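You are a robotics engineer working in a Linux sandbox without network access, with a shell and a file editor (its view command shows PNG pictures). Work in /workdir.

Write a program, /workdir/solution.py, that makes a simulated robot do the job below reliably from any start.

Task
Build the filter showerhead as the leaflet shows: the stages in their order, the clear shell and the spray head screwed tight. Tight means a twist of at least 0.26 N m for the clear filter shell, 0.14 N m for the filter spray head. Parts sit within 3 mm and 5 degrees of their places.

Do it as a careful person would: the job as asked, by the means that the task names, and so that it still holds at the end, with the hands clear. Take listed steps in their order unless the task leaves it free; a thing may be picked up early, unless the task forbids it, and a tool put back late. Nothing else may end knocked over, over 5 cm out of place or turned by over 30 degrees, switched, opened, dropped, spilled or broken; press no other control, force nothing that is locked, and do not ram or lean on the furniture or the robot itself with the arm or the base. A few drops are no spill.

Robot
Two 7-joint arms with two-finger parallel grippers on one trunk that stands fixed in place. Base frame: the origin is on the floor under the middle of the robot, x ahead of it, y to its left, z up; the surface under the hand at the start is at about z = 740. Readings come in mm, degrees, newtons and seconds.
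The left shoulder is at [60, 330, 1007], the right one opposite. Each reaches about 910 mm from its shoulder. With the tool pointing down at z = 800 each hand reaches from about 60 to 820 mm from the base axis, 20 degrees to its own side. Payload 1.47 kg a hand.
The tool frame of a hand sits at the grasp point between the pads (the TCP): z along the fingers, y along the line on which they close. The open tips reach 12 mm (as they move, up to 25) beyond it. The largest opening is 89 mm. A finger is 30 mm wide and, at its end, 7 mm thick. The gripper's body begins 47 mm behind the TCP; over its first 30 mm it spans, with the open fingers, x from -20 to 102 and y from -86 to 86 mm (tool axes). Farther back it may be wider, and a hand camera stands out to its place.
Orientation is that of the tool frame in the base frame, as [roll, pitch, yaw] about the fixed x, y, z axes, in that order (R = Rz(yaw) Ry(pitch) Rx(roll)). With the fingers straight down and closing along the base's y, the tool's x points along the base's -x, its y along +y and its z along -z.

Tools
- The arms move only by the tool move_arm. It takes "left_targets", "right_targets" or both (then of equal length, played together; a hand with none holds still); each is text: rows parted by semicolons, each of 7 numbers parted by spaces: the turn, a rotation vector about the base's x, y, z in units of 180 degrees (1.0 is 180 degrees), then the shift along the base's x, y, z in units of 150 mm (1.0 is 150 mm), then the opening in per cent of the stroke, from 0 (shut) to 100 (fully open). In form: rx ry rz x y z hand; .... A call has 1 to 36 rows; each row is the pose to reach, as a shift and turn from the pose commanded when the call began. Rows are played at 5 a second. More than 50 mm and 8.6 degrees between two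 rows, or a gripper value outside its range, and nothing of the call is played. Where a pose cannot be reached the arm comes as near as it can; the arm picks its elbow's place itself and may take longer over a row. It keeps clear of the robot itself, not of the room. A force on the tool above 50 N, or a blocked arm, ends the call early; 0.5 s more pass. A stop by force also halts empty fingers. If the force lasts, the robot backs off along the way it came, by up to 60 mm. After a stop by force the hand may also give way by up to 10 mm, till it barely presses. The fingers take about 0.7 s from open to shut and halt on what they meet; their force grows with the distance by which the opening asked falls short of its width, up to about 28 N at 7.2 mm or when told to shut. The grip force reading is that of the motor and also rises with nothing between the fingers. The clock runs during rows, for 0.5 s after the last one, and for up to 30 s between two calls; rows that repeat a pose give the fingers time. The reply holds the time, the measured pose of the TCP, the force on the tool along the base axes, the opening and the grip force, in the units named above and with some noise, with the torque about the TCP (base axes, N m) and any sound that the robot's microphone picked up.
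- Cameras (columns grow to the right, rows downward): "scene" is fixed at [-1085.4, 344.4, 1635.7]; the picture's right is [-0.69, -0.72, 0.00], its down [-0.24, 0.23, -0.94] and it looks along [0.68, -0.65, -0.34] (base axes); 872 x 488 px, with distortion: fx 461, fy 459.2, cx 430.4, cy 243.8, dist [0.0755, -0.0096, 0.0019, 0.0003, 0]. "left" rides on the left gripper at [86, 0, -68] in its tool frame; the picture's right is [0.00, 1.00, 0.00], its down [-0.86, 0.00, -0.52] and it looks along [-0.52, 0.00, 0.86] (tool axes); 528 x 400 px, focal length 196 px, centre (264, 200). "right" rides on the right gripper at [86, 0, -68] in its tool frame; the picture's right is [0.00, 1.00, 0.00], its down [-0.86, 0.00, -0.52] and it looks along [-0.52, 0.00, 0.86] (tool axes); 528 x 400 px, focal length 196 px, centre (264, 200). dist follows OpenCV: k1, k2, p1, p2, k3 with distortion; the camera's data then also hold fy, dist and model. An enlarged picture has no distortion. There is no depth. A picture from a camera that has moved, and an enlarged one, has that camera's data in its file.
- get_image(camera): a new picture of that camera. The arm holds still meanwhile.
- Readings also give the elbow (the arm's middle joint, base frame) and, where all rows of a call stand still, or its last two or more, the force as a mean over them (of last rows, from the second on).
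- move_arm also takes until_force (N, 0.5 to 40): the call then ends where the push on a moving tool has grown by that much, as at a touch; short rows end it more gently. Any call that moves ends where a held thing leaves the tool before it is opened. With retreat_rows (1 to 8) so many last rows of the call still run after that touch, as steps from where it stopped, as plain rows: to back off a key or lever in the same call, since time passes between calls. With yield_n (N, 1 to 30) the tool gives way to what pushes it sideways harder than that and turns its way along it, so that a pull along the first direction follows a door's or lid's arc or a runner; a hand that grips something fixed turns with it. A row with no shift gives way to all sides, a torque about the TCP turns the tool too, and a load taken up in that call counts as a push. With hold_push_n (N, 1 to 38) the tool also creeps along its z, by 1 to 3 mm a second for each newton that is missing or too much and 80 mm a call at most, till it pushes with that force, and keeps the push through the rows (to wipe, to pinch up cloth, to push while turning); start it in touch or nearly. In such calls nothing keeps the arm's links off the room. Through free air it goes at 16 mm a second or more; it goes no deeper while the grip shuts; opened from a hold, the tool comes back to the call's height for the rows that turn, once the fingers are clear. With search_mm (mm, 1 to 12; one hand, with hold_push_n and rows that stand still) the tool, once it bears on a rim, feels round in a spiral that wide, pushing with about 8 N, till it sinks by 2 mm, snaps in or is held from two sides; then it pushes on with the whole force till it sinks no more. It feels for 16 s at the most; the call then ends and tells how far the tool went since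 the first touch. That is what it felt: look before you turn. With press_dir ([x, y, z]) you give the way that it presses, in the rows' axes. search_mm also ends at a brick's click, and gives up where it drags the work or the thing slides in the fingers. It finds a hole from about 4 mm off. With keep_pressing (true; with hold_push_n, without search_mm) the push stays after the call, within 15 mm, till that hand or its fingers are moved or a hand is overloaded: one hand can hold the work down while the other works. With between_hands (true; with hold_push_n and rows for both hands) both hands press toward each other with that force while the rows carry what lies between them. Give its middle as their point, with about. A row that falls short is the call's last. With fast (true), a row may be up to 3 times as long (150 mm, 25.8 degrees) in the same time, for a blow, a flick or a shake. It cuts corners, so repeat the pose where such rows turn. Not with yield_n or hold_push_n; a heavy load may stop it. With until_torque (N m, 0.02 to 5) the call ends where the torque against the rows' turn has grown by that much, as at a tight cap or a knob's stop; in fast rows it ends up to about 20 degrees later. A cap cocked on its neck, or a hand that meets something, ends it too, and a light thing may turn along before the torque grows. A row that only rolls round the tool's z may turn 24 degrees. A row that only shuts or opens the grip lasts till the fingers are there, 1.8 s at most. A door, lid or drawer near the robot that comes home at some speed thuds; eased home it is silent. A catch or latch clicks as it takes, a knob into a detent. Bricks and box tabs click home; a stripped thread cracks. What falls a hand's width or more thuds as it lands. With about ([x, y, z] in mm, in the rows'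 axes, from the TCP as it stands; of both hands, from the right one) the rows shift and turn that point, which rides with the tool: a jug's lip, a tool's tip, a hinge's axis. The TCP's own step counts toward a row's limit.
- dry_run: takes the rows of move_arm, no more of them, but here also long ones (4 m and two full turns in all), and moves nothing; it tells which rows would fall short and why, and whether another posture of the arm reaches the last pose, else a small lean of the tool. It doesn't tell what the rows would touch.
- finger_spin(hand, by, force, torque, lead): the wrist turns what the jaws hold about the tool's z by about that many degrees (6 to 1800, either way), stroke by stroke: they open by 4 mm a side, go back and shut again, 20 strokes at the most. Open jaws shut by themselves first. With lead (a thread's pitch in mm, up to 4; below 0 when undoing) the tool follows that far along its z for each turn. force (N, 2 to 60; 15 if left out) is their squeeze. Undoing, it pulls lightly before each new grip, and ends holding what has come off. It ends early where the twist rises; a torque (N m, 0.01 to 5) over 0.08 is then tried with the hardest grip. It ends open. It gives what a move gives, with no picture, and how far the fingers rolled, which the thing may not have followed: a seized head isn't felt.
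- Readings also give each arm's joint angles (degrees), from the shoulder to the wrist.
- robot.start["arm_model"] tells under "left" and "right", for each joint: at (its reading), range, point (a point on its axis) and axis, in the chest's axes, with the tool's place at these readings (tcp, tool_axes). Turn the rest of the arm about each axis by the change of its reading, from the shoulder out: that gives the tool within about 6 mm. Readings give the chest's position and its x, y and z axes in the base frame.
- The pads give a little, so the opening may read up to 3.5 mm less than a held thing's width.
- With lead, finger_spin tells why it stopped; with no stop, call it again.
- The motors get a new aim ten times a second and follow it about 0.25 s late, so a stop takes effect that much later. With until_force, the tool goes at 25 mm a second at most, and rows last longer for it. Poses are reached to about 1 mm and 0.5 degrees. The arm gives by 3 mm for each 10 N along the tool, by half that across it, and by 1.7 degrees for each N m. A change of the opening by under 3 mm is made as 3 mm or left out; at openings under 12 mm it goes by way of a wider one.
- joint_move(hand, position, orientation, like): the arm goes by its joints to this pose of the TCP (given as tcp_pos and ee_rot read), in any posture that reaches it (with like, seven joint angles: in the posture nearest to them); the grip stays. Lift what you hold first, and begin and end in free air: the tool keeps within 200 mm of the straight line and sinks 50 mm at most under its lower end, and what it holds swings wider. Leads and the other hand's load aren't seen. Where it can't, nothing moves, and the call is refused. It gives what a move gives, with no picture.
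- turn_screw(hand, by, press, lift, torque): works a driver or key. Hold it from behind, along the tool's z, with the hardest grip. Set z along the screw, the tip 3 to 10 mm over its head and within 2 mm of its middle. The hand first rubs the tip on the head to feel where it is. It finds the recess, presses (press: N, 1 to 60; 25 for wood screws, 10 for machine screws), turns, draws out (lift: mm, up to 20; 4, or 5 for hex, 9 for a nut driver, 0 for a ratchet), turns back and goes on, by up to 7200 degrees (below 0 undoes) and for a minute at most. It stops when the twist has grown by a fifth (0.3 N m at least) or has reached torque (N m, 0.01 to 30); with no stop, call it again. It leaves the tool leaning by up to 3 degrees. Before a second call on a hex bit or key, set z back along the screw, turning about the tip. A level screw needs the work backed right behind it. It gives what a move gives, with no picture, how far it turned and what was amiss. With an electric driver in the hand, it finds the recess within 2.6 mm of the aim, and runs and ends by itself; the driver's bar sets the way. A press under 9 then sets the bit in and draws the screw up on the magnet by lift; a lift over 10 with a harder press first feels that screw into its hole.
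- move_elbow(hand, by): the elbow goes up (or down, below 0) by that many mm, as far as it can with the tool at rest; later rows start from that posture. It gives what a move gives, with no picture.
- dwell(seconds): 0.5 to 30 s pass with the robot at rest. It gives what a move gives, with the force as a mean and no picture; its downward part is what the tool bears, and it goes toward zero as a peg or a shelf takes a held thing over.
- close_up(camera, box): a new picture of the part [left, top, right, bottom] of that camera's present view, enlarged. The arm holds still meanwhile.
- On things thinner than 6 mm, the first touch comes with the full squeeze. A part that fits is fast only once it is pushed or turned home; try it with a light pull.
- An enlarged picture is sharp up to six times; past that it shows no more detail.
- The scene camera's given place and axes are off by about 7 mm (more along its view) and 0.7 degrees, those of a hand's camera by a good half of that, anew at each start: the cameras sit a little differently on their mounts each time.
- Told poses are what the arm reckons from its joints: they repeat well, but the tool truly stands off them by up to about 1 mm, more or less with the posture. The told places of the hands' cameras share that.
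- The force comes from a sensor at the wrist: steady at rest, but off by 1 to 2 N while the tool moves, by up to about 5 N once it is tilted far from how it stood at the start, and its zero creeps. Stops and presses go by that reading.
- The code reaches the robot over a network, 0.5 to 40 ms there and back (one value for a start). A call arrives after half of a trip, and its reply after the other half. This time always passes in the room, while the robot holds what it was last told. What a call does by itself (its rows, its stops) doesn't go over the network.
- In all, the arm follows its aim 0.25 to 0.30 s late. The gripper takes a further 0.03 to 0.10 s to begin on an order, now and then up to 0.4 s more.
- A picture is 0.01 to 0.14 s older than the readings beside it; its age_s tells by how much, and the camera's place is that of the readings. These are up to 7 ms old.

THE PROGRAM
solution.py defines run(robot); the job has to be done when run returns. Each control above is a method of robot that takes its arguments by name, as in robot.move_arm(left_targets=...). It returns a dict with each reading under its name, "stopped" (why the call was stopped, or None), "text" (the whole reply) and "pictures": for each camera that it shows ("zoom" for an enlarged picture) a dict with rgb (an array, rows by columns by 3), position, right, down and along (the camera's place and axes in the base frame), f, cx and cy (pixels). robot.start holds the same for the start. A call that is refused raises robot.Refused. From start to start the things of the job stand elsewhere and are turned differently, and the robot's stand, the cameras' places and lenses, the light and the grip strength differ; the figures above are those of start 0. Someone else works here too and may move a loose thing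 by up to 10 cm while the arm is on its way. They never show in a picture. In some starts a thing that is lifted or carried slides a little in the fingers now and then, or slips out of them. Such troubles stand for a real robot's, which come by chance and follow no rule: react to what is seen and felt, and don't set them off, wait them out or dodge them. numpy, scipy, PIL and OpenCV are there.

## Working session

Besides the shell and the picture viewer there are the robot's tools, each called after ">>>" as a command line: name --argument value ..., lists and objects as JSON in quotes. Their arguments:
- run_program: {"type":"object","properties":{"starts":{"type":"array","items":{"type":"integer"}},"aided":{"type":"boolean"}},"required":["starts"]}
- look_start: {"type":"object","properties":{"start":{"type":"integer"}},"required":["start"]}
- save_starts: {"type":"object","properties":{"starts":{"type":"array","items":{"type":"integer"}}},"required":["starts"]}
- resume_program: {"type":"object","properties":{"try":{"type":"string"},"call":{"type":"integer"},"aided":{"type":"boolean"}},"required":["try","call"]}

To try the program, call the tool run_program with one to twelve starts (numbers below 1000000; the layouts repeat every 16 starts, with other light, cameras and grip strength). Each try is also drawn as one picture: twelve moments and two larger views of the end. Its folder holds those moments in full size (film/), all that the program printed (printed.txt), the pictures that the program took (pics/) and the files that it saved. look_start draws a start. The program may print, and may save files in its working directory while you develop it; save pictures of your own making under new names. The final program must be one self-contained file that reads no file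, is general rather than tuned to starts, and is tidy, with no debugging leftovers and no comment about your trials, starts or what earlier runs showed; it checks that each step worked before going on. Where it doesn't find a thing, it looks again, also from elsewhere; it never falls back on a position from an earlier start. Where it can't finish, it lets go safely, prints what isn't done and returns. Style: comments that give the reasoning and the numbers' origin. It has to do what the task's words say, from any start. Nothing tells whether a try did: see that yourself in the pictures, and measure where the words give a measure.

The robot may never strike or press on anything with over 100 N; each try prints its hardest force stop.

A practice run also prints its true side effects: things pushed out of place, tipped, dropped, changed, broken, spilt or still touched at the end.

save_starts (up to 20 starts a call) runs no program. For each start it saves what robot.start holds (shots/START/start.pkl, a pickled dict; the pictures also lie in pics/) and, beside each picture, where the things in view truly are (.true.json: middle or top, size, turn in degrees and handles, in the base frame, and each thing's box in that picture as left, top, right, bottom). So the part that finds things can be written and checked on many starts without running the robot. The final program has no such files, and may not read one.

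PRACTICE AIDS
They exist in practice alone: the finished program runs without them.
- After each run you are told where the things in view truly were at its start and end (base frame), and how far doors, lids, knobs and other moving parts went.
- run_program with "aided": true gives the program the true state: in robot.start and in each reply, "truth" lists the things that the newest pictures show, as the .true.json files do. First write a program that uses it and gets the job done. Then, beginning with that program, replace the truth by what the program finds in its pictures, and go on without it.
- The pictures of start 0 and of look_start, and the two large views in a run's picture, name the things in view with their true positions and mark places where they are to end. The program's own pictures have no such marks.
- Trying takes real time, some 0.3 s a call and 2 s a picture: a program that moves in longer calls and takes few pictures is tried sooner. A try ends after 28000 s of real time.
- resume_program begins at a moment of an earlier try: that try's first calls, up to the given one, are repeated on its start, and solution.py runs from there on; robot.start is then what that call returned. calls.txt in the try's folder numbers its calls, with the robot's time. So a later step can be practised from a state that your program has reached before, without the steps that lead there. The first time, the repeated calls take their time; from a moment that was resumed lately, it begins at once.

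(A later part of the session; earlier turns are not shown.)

>>> run_program --starts '[401,402,403,404,405,406,407,409,410,411,414,415]'

```text
start 401: the program ran to its end; ended at 931 s after 542 calls; force stops 0; side effects: none; picture: runs/077_start401/film.png
truly, at the start (base frame, mm): shower filter base middle [290.0, -61.0, 809.0], turned -109.0 degrees; filter housing seal middle [359.0, 134.0, 757.0], turned -90.0 degrees; steel filter screen middle [359.0, 225.0, 758.0], turned -90.0 degrees; cotton filter stage middle [530.0, -254.0, 755.0], turned -17.0 degrees; copper filter stage middle [560.0, 23.0, 755.0], turned 51.0 degrees; carbon filter stage middle [434.0, -77.0, 755.0], turned 95.0 degrees; mineral filter stage middle [415.0, 302.0, 747.0], turned -29.0 degrees; steel filter screen middle [359.0, -205.0, 758.0], turned -90.0 degrees; flow restrictor middle [298.0, 3.0, 757.0], turned -118.0 degrees; clear filter shell middle [523.0, -97.0, 776.0], turned -48.0 degrees; filter spray head middle [518.0, 167.0, 780.0], turned 16.0 degrees; brown work board middle [444.0, 10.0, 752.0], turned -90.0 degrees; shower filter leaflet middle [754.0, 7.0, 873.0], turned -97.0 degrees
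truly, at the end (base frame, mm): shower filter base middle [469.0, 10.0, 809.0], turned -93.0 degrees; filter housing seal middle [470.0, 10.0, 780.0], turned -111.0 degrees; steel filter screen middle [470.0, 10.0, 854.0], turned -94.0 degrees; copper filter stage middle [470.0, 10.0, 817.0], turned 77.0 degrees; carbon filter stage middle [469.0, 10.0, 831.0], turned 136.0 degrees; mineral filter stage middle [470.0, 10.0, 845.0], turned -32.0 degrees; flow restrictor middle [469.0, 10.0, 895.0], turned -119.0 degrees; clear filter shell middle [469.0, 10.0, 837.0], turned 63.0 degrees; filter spray head middle [469.0, 10.0, 916.0], turned 14.0 degrees
#428 The shell is tightened with 0.54 N m.
#538 The spray head is tightened with 0.31 N m.
#540 The showerhead is built.
542 calls 126 pictures 1467 s, cpu 79

start 402: the program ran to its end; ended at 945 s after 539 calls; force stops 0; side effects: none; picture: runs/077_start402/film.png
truly, at the start (base frame, mm): shower filter base middle [480.0, -146.0, 809.0], turned -80.0 degrees; filter housing seal middle [443.0, -18.0, 757.0], turned -92.0 degrees; steel filter screen middle [446.0, 73.0, 758.0], turned -92.0 degrees; cotton filter stage middle [674.0, -412.0, 754.0], turned -47.0 degrees; copper filter stage middle [605.0, 23.0, 755.0], turned -136.0 degrees; carbon filter stage middle [538.0, -240.0, 755.0], turned 88.0 degrees; mineral filter stage middle [514.0, 152.0, 747.0], turned 65.0 degrees; steel filter screen middle [434.0, -357.0, 758.0], turned -92.0 degrees; flow restrictor middle [476.0, -214.0, 757.0], turned -156.0 degrees; clear filter shell middle [648.0, -291.0, 775.0], turned 177.0 degrees; filter spray head middle [639.0, -203.0, 780.0], turned 4.0 degrees; brown work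 board middle [525.0, -145.0, 752.0], turned -92.0 degrees
truly, at the end (base frame, mm): shower filter base middle [550.0, -145.0, 809.0], turned -95.0 degrees; filter housing seal middle [551.0, -145.0, 780.0], turned -98.0 degrees; steel filter screen middle [551.0, -145.0, 794.0], turned -95.0 degrees; cotton filter stage middle [550.0, -145.0, 803.0], turned -85.0 degrees; copper filter stage middle [550.0, -145.0, 817.0], turned -139.0 degrees; carbon filter stage middle [551.0, -145.0, 831.0], turned 40.0 degrees; mineral filter stage middle [550.0, -145.0, 845.0], turned 64.0 degrees; steel filter screen middle [550.0, -145.0, 854.0], turned -95.0 degrees; clear filter shell middle [550.0, -145.0, 837.0], turned 77.0 degrees; filter spray head middle [550.0, -145.0, 916.0], turned 122.0 degrees
#432 The shell is tightened with 0.54 N m.
#536 The spray head is tightened with 0.26 N m.
#538 The showerhead is built.
539 calls 127 pictures 1565 s, cpu 88

start 403: the program ran to its end; ended at 1045 s after 607 calls; force stops 0; side effects: none; picture: runs/077_start403/film.png
truly, at the start (base frame, mm): shower filter base middle [364.0, -72.0, 809.0], turned 13.0 degrees; filter housing seal middle [405.0, 140.0, 757.0], turned -91.0 degrees; steel filter screen middle [406.0, 230.0, 758.0], turned -90.0 degrees; cotton filter stage middle [623.0, -263.0, 752.0], turned -19.0 degrees; copper filter stage middle [633.0, -40.0, 755.0], turned 92.0 degrees; carbon filter stage middle [491.0, -67.0, 755.0], turned 36.0 degrees; mineral filter stage middle [516.0, 103.0, 755.0], turned -43.0 degrees; steel filter screen middle [402.0, -200.0, 758.0], turned -90.0 degrees; flow restrictor middle [337.0, 40.0, 757.0], turned -106.0 degrees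; clear filter shell middle [624.0, -130.0, 776.0], turned 90.0 degrees; filter spray head middle [656.0, 297.0, 772.0], turned 175.0 degrees; brown work board middle [489.0, 14.0, 752.0], turned -90.0 degrees
truly, at the end (base frame, mm): shower filter base middle [514.0, 14.0, 809.0], turned 26.0 degrees; filter housing seal middle [515.0, 14.0, 780.0], turned -106.0 degrees; steel filter screen middle [514.0, 14.0, 854.0], turned -96.0 degrees; cotton filter stage middle [515.0, 14.0, 803.0], turned -28.0 degrees; copper filter stage middle [514.0, 14.0, 817.0], turned 87.0 degrees; carbon filter stage middle [514.0, 15.0, 831.0], turned 45.0 degrees; mineral filter stage middle [514.0, 14.0, 845.0], turned -94.0 degrees; flow restrictor middle [514.0, 14.0, 895.0], turned -108.0 degrees; clear filter shell middle [514.0, 14.0, 837.0], turned -118.0 degrees; filter spray head middle [514.0, 14.0, 916.0], turned -166.0 degrees
truly, parts that move: heated towel rail switch slides from 0 (shut) to 13 (open) mm: 0 at the start, 0 to 0 on the way, 0 at the end
#437 The shell is tightened with 0.55 N m.
#480 spray head: row 7 (left hand): the held thing left the tool; the commanded pose is now the
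#604 The spray head is tightened with 0.31 N m.
#606 The showerhead is built.
607 calls 147 pictures 1663 s, cpu 104

start 404: the program ran to its end; ended at 1053 s after 567 calls; force stops 0; side effects: none; picture: runs/077_start404/film.png
truly, at the start (base frame, mm): shower filter base middle [446.0, -40.0, 809.0], turned 58.0 degrees; filter housing seal middle [498.0, 59.0, 757.0], turned -89.0 degrees; steel filter screen middle [496.0, 149.0, 758.0], turned -89.0 degrees; cotton filter stage middle [695.0, -384.0, 747.0], turned 97.0 degrees; copper filter stage middle [728.0, -4.0, 755.0], turned -76.0 degrees; carbon filter stage middle [528.0, -51.0, 755.0], turned -95.0 degrees; mineral filter stage middle [571.0, 68.0, 755.0], turned -169.0 degrees; steel filter screen middle [504.0, -281.0, 758.0], turned -89.0 degrees; flow restrictor middle [431.0, -201.0, 757.0], turned -105.0 degrees; clear filter shell middle [654.0, -200.0, 776.0], turned -179.0 degrees; filter spray head middle [672.0, -84.0, 780.0], turned 10.0 degrees; brown work board middle [585.0, -64.0, 752.0], turned -89.0 degrees
truly, at the end (base frame, mm): shower filter base middle [610.0, -64.0, 809.0], turned -32.0 degrees; filter housing seal middle [611.0, -63.0, 780.0], turned -92.0 degrees; steel filter screen middle [610.0, -63.0, 794.0], turned -31.0 degrees; cotton filter stage middle [610.0, -63.0, 803.0], turned 155.0 degrees; copper filter stage middle [610.0, -64.0, 817.0], turned -20.0 degrees; carbon filter stage middle [610.0, -64.0, 831.0], turned -114.0 degrees; mineral filter stage middle [610.0, -63.0, 845.0], turned -171.0 degrees; steel filter screen middle [610.0, -63.0, 854.0], turned -91.0 degrees; clear filter shell middle [610.0,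 -64.0, 837.0], turned 79.0 degrees; filter spray head middle [610.0, -64.0, 916.0], turned 128.0 degrees
truly, parts that move: heated towel rail switch slides from 0 (shut) to 13 (open) mm: 0 at the start, 0 to 0 on the way, 0 at the end
#448 The shell is tightened with 0.57 N m.
#563 The spray head is tightened with 0.32 N m.
#565 The showerhead is built.
567 calls 129 pictures 1710 s, cpu 145

start 405: the program ran to its end; ended at 962 s after 571 calls; force stops 0; side effects: none; picture: runs/077_start405/film.png
truly, at the start (base frame, mm): shower filter base middle [323.0, -137.0, 809.0], turned 119.0 degrees; filter housing seal middle [359.0, 35.0, 757.0], turned -90.0 degrees; steel filter screen middle [359.0, 125.0, 758.0], turned -90.0 degrees; cotton filter stage middle [438.0, -395.0, 747.0], turned -150.0 degrees; copper filter stage middle [529.0, 199.0, 747.0], turned 80.0 degrees; carbon filter stage middle [426.0, -170.0, 755.0], turned 9.0 degrees; mineral filter stage middle [430.0, 155.0, 755.0], turned 25.0 degrees; steel filter screen middle [359.0, -305.0, 758.0], turned -90.0 degrees; flow restrictor middle [377.0, -28.0, 757.0], turned -120.0 degrees; clear filter shell middle [554.0, -167.0, 776.0], turned 110.0 degrees; filter spray head middle [529.0, 108.0, 780.0], turned -128.0 degrees; brown work board middle [444.0, -90.0, 752.0], turned -90.0 degrees
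truly, at the end (base frame, mm): shower filter base middle [469.0, -90.0, 809.0], turned 87.0 degrees; filter housing seal middle [469.0, -89.0, 780.0], turned 10.0 degrees; steel filter screen middle [470.0, -90.0, 854.0], turned -95.0 degrees; cotton filter stage middle [469.0, -90.0, 803.0], turned -156.0 degrees; copper filter stage middle [470.0, -90.0, 817.0], turned -104.0 degrees; carbon filter stage middle [470.0, -90.0, 831.0], turned -9.0 degrees; mineral filter stage middle [470.0, -90.0, 845.0], turned 78.0 degrees; steel filter screen middle [469.0, -89.0, 794.0], turned -95.0 degrees; flow restrictor middle [469.0, -90.0, 895.0], turned -110.0 degrees; clear filter shell middle [469.0, -90.0, 837.0], turned -81.0 degrees; filter spray head middle [469.0, -90.0, 916.0], turned -130.0 degrees
truly, parts that move: heated towel rail switch slides from 0 (shut) to 13 (open) mm: 0 at the start, 0 to 0 on the way, 0 at the end
#451 The shell is tightened with 0.52 N m.
#567 The spray head is tightened with 0.31 N m.
#569 The showerhead is built.
571 calls 134 pictures 1548 s, cpu 89

start 406: the program ran to its end; ended at 923 s after 540 calls; force stops 0; side effects: none; picture: runs/077_start406/film.png
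truly, at the start (base frame, mm): shower filter base middle [340.0, 6.0, 809.0], turned -81.0 degrees; filter housing seal middle [359.0, 84.0, 757.0], turned -90.0 degrees; steel filter screen middle [359.0, 175.0, 758.0], turned -90.0 degrees; cotton filter stage middle [578.0, -199.0, 755.0], turned -50.0 degrees; copper filter stage middle [507.0, 267.0, 747.0], turned 11.0 degrees; carbon filter stage middle [386.0, -134.0, 755.0], turned 153.0 degrees; mineral filter stage middle [477.0, 158.0, 755.0], turned 78.0 degrees; steel filter screen middle [359.0, -255.0, 758.0], turned -90.0 degrees; flow restrictor middle [438.0, -137.0, 757.0], turned -26.0 degrees; clear filter shell middle [566.0, -114.0, 776.0], turned -123.0 degrees; filter spray head middle [586.0, 222.0, 780.0], turned -98.0 degrees; brown work board middle [444.0, -40.0, 752.0], turned -90.0 degrees; shower filter leaflet middle [749.0, -10.0, 873.0], turned -93.0 degrees
truly, at the end (base frame, mm): shower filter base middle [469.0, -40.0, 809.0], turned -93.0 degrees; filter housing seal middle [470.0, -40.0, 780.0], turned -109.0 degrees; steel filter screen middle [469.0, -40.0, 794.0], turned -97.0 degrees; cotton filter stage middle [469.0, -40.0, 803.0], turned 98.0 degrees; copper filter stage middle [469.0, -40.0, 817.0], turned 154.0 degrees; carbon filter stage middle [469.0, -40.0, 831.0], turned 90.0 degrees; mineral filter stage middle [469.0, -40.0, 845.0], turned 75.0 degrees; steel filter screen middle [469.0, -40.0, 854.0], turned -85.0 degrees; flow restrictor middle [469.0, -40.0, 895.0], turned 32.0 degrees; clear filter shell middle [469.0, -40.0, 837.0], turned 65.0 degrees; filter spray head middle [469.0, -40.0, 916.0], turned -100.0 degrees
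#432 The shell is tightened with 0.48 N m.
#536 The spray head is tightened with 0.31 N m.
#538 The showerhead is built.
540 calls 124 pictures 1470 s, cpu 78

start 407: the program ran to its end; ended at 1037 s after 587 calls; force stops 0; side effects: none; picture: runs/077_start407/film.png
truly, at the start (base frame, mm): shower filter base middle [410.0, -99.0, 809.0], turned 176.0 degrees; filter housing seal middle [459.0, 85.0, 757.0], turned -90.0 degrees; steel filter screen middle [459.0, 175.0, 758.0], turned -90.0 degrees; cotton filter stage middle [584.0, -214.0, 755.0], turned 146.0 degrees; copper filter stage middle [644.0, 143.0, 755.0], turned 143.0 degrees; carbon filter stage middle [376.0, -21.0, 753.0], turned -38.0 degrees; mineral filter stage middle [565.0, 113.0, 755.0], turned -95.0 degrees; steel filter screen middle [459.0, -255.0, 758.0], turned -90.0 degrees; flow restrictor middle [376.0, -269.0, 749.0], turned 75.0 degrees; clear filter shell middle [667.0, -61.0, 776.0], turned -7.0 degrees; filter spray head middle [602.0, 286.0, 772.0], turned 7.0 degrees; brown work board middle [544.0, -40.0, 752.0], turned -90.0 degrees
truly, at the end (base frame, mm): shower filter base middle [569.0, -40.0, 809.0], turned 147.0 degrees; filter housing seal middle [570.0, -40.0, 780.0], turned -89.0 degrees; steel filter screen middle [569.0, -39.0, 794.0], turned -92.0 degrees; cotton filter stage middle [569.0, -39.0, 803.0], turned 146.0 degrees; copper filter stage middle [569.0, -40.0, 817.0], turned 136.0 degrees; carbon filter stage middle [569.0, -40.0, 831.0], turned -131.0 degrees; mineral filter stage middle [569.0, -40.0, 845.0], turned -98.0 degrees; steel filter screen middle [569.0, -40.0, 854.0], turned -93.0 degrees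; clear filter shell middle [569.0, -40.0, 837.0], turned -76.0 degrees; filter spray head middle [569.0, -40.0, 916.0], turned 5.0 degrees
truly, parts that move: heated towel rail switch slides from 0 (shut) to 13 (open) mm: 0 at the start, 0 to 0 on the way, 0 at the end
#99 base: row 4 (right hand): the held thing left the tool; the commanded pose is now the meas
#304 copper stage: it is no longer between the fingers.
#472 The shell is tightened with 0.49 N m.
#481 restrictor: it doesn't lie as it seemed to.
#581 The spray head is tightened with 0.28 N m.
#584 The showerhead is built.
587 calls 147 pictures 1654 s, cpu 109

start 409: the program ran to its end; ended at 985 s after 563 calls; force stops 0; side effects: none; picture: runs/077_start409/film.png
truly, at the start (base frame, mm): shower filter base middle [392.0, 34.0, 809.0], turned 56.0 degrees; filter housing seal middle [436.0, 175.0, 757.0], turned -88.0 degrees; steel filter screen middle [433.0, 266.0, 758.0], turned -88.0 degrees; cotton filter stage middle [533.0, -188.0, 755.0], turned -29.0 degrees; copper filter stage middle [704.0, 344.0, 747.0], turned 119.0 degrees; carbon filter stage middle [479.0, -19.0, 755.0], turned -76.0 degrees; mineral filter stage middle [554.0, 353.0, 747.0], turned -99.0 degrees; steel filter screen middle [448.0, -164.0, 758.0], turned -88.0 degrees; flow restrictor middle [481.0, -68.0, 757.0], turned 71.0 degrees; clear filter shell middle [646.0, 4.0, 776.0], turned 120.0 degrees; filter spray head middle [654.0, 175.0, 780.0], turned -21.0 degrees; brown work board middle [526.0, 53.0, 752.0], turned -88.0 degrees
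truly, at the end (base frame, mm): shower filter base middle [551.0, 54.0, 809.0], turned 29.0 degrees; filter housing seal middle [551.0, 54.0, 780.0], turned -76.0 degrees; steel filter screen middle [551.0, 54.0, 854.0], turned -94.0 degrees; cotton filter stage middle [551.0, 54.0, 803.0], turned -3.0 degrees; copper filter stage middle [551.0, 54.0, 817.0], turned 114.0 degrees; carbon filter stage middle [550.0, 54.0, 831.0], turned -98.0 degrees; mineral filter stage middle [551.0, 54.0, 845.0], turned -106.0 degrees; steel filter screen middle [551.0, 54.0, 794.0], turned -92.0 degrees; flow restrictor middle [551.0, 54.0, 895.0], turned 73.0 degrees; clear filter shell middle [551.0, 54.0, 837.0], turned -80.0 degrees; filter spray head middle [551.0, 54.0, 916.0], turned -23.0 degrees
#458 The shell is tightened with 0.51 N m.
#559 The spray head is tightened with 0.29 N m.
#561 The showerhead is built.
563 calls 129 pictures 1604 s, cpu 92

start 410: the program ran to its end; ended at 896 s after 515 calls; force stops 0; side effects: none; picture: runs/077_start410/film.png
truly, at the start (base frame, mm): shower filter base middle [505.0, -43.0, 809.0], turned -83.0 degrees; filter housing seal middle [409.0, 184.0, 757.0], turned -90.0 degrees; steel filter screen middle [409.0, 275.0, 758.0], turned -90.0 degrees; cotton filter stage middle [485.0, -213.0, 753.0], turned 39.0 degrees; copper filter stage middle [624.0, 266.0, 755.0], turned -17.0 degrees; carbon filter stage middle [373.0, -79.0, 755.0], turned -25.0 degrees; mineral filter stage middle [499.0, 334.0, 753.0], turned 104.0 degrees; steel filter screen middle [409.0, -155.0, 758.0], turned -90.0 degrees; flow restrictor middle [396.0, -23.0, 757.0], turned 153.0 degrees; clear filter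 shell middle [627.0, 44.0, 776.0], turned 65.0 degrees; filter spray head middle [642.0, 362.0, 772.0], turned -166.0 degrees; brown work board middle [494.0, 60.0, 752.0], turned -90.0 degrees; shower filter leaflet middle [822.0, 73.0, 873.0], turned -91.0 degrees
truly, at the end (base frame, mm): shower filter base middle [519.0, 60.0, 809.0], turned -93.0 degrees; filter housing seal middle [520.0, 60.0, 780.0], turned -109.0 degrees; steel filter screen middle [520.0, 60.0, 854.0], turned -93.0 degrees; cotton filter stage middle [519.0, 60.0, 803.0], turned 36.0 degrees; copper filter stage middle [520.0, 60.0, 817.0], turned -20.0 degrees; carbon filter stage middle [520.0, 60.0, 831.0], turned -27.0 degrees; mineral filter stage middle [519.0, 60.0, 845.0], turned 102.0 degrees; steel filter screen middle [520.0, 60.0, 794.0], turned -93.0 degrees; flow restrictor middle [519.0, 60.0, 895.0], turned 150.0 degrees; clear filter shell middle [519.0, 60.0, 837.0], turned -120.0 degrees; filter spray head middle [519.0, 60.0, 916.0], turned -168.0 degrees
#405 The shell is tightened with 0.65 N m.
#511 The spray head is tightened with 0.35 N m.
#513 The showerhead is built.
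515 calls 121 pictures 1409 s, cpu 76

start 411: the program ran to its end; ended at 0 s after 1 calls; force stops 0; side effects: none; picture: runs/077_start411/film.png
truly, at the start (base frame, mm): shower filter base middle [294.0, -84.0, 809.0], turned -26.0 degrees; filter housing seal middle [359.0, 84.0, 757.0], turned -90.0 degrees; steel filter screen middle [359.0, 175.0, 758.0], turned -90.0 degrees; cotton filter stage middle [512.0, -214.0, 755.0], turned 38.0 degrees; copper filter stage middle [503.0, 284.0, 747.0], turned -125.0 degrees; carbon filter stage middle [287.0, 75.0, 755.0], turned 104.0 degrees; mineral filter stage middle [475.0, 104.0, 755.0], turned 76.0 degrees; steel filter screen middle [359.0, -255.0, 758.0], turned -90.0 degrees; flow restrictor middle [325.0, -24.0, 757.0], turned -178.0 degrees; clear filter shell middle [546.0, -24.0, 776.0], turned 90.0 degrees; filter spray head middle [573.0, 65.0, 780.0], turned -178.0 degrees; brown work board middle [444.0, -40.0, 752.0], turned -90.0 degrees; shower filter leaflet middle [751.0, 8.0, 873.0], turned -91.0 degrees
truly, at the end (base frame, mm): shower filter base middle [294.0, -84.0, 809.0], turned -26.0 degrees; filter housing seal middle [359.0, 84.0, 757.0], turned -90.0 degrees; steel filter screen middle [359.0, 175.0, 758.0], turned -90.0 degrees; cotton filter stage middle [512.0, -214.0, 755.0], turned 38.0 degrees; copper filter stage middle [503.0, 284.0, 747.0], turned -125.0 degrees; carbon filter stage middle [287.0, 75.0, 755.0], turned 104.0 degrees; mineral filter stage middle [475.0, 104.0, 755.0], turned 76.0 degrees; steel filter screen middle [359.0, -255.0, 758.0], turned -90.0 degrees; flow restrictor middle [325.0, -24.0, 757.0], turned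 -178.0 degrees; clear filter shell middle [546.0, -24.0, 776.0], turned 90.0 degrees; filter spray head middle [573.0, 65.0, 780.0], turned -178.0 degrees; brown work board middle [444.0, -40.0, 752.0], turned -90.0 degrees; shower filter leaflet middle [751.0, 8.0, 873.0], turned -91.0 degrees
#1 Stopped: the robot refused a move (it found no way there; nothing moved). Not in place: al
1 calls 0 pictures 0 s, cpu 0

start 414: the program ran to its end; ended at 920 s after 530 calls; force stops 0; side effects: none; picture: runs/077_start414/film.png
truly, at the start (base frame, mm): shower filter base middle [456.0, -64.0, 809.0], turned -76.0 degrees; filter housing seal middle [403.0, 82.0, 757.0], turned -89.0 degrees; steel filter screen middle [401.0, 172.0, 758.0], turned -89.0 degrees; cotton filter stage middle [489.0, -276.0, 755.0], turned -3.0 degrees; copper filter stage middle [586.0, 233.0, 753.0], turned -115.0 degrees; carbon filter stage middle [341.0, -234.0, 755.0], turned 35.0 degrees; mineral filter stage middle [493.0, 94.0, 755.0], turned -89.0 degrees; steel filter screen middle [410.0, -258.0, 758.0], turned -89.0 degrees; flow restrictor middle [375.0, -48.0, 757.0], turned -89.0 degrees; clear filter shell middle [613.0, -147.0, 776.0], turned 121.0 degrees; filter spray head middle [615.0, 13.0, 780.0], turned -152.0 degrees; brown work board middle [491.0, -41.0, 752.0], turned -89.0 degrees; shower filter leaflet middle [812.0, -107.0, 873.0], turned -82.0 degrees
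truly, at the end (base frame, mm): shower filter base middle [516.0, -40.0, 809.0], turned -92.0 degrees; filter housing seal middle [516.0, -41.0, 780.0], turned -105.0 degrees; steel filter screen middle [516.0, -40.0, 794.0], turned -89.0 degrees; cotton filter stage middle [516.0, -40.0, 803.0], turned -22.0 degrees; copper filter stage middle [515.0, -40.0, 817.0], turned -116.0 degrees; carbon filter stage middle [516.0, -40.0, 831.0], turned 1.0 degrees; mineral filter stage middle [516.0, -41.0, 845.0], turned -69.0 degrees; steel filter screen middle [516.0, -41.0, 854.0], turned -92.0 degrees; flow restrictor middle [516.0, -40.0, 895.0], turned -91.0 degrees; clear filter shell middle [516.0, -40.0, 837.0], turned 64.0 degrees; filter spray head middle [516.0, -40.0, 916.0], turned -109.0 degrees
#424 The shell is tightened with 0.71 N m.
#526 The spray head is tightened with 0.39 N m.
#528 The showerhead is built.
530 calls 123 pictures 1559 s, cpu 78

start 415: the program ran to its end; ended at 1100 s after 621 calls; force stops 0; side effects: none; picture: runs/077_start415/film.png
truly, at the start (base frame, mm): shower filter base middle [312.0, 15.0, 809.0], turned 27.0 degrees; filter housing seal middle [309.0, 135.0, 757.0], turned -90.0 degrees; steel filter screen middle [309.0, 225.0, 758.0], turned -90.0 degrees; cotton filter stage middle [339.0, -287.0, 747.0], turned -55.0 degrees; copper filter stage middle [485.0, 307.0, 747.0], turned -75.0 degrees; carbon filter stage middle [433.0, -125.0, 755.0], turned 142.0 degrees; mineral filter stage middle [392.0, 303.0, 747.0], turned -31.0 degrees; steel filter screen middle [309.0, -205.0, 758.0], turned -90.0 degrees; flow restrictor middle [256.0, -254.0, 757.0], turned 142.0 degrees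; clear filter shell middle [496.0, 42.0, 776.0], turned 146.0 degrees; filter spray head middle [482.0, 191.0, 780.0], turned -114.0 degrees; shower filter leaflet middle [695.0, 13.0, 873.0], turned -84.0 degrees; brown work board middle [394.0, 10.0, 752.0], turned -90.0 degrees
truly, at the end (base frame, mm): shower filter base middle [419.0, 10.0, 809.0], turned 27.0 degrees; filter housing seal middle [420.0, 10.0, 780.0], turned -107.0 degrees; steel filter screen middle [419.0, 10.0, 854.0], turned -93.0 degrees; cotton filter stage middle [419.0, 10.0, 803.0], turned -60.0 degrees; copper filter stage middle [419.0, 10.0, 817.0], turned -71.0 degrees; carbon filter stage middle [419.0, 10.0, 831.0], turned 168.0 degrees; mineral filter stage middle [419.0, 10.0, 845.0], turned -34.0 degrees; clear filter shell middle [419.0, 10.0, 837.0], turned 91.0 degrees; filter spray head middle [419.0, 10.0, 916.0], turned -117.0 degrees
#293 copper stage: row 8 (left hand): the held thing left the tool; the commanded pose is now t
#332 copper stage: it is no longer between the fingers.
#511 The shell is tightened with 0.56 N m.
#618 The spray head is tightened with 0.33 N m.
#620 The showerhead is built.
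621 calls 148 pictures 1703 s, cpu 103
```

```bash
cd /workdir; ls dev/src; wc -l dev/src/*; cat dev/build.sh
```

```text
10_head.py
20_view.py
30_arm.py
35_parts.py
40_table.py
50_plan.py
55_bench.py
60_job.py
90_dev.py
   159 dev/src/10_head.py
   429 dev/src/20_view.py
   262 dev/src/30_arm.py
   102 dev/src/35_parts.py
   219 dev/src/40_table.py
   164 dev/src/50_plan.py
   313 dev/src/55_bench.py
   337 dev/src/60_job.py
    76 dev/src/90_dev.py
  2061 total
# build.sh [final | extra dev files]
cd /workdir/dev
if [ "$1" = final ]; then cat src/[1-8]*.py | grep -v '#DEV' | python -c "
import sys,re; print(re.sub(r'\n{4,}','\n\n\n',sys.stdin.read()).rstrip())" > ../solution.py
else cat src/*.py "$@" > ../solution.py; fi
python -m pyflakes ../solution.py 2>/dev/null || python -m py_compile ../solution.py
python attrs.py
```

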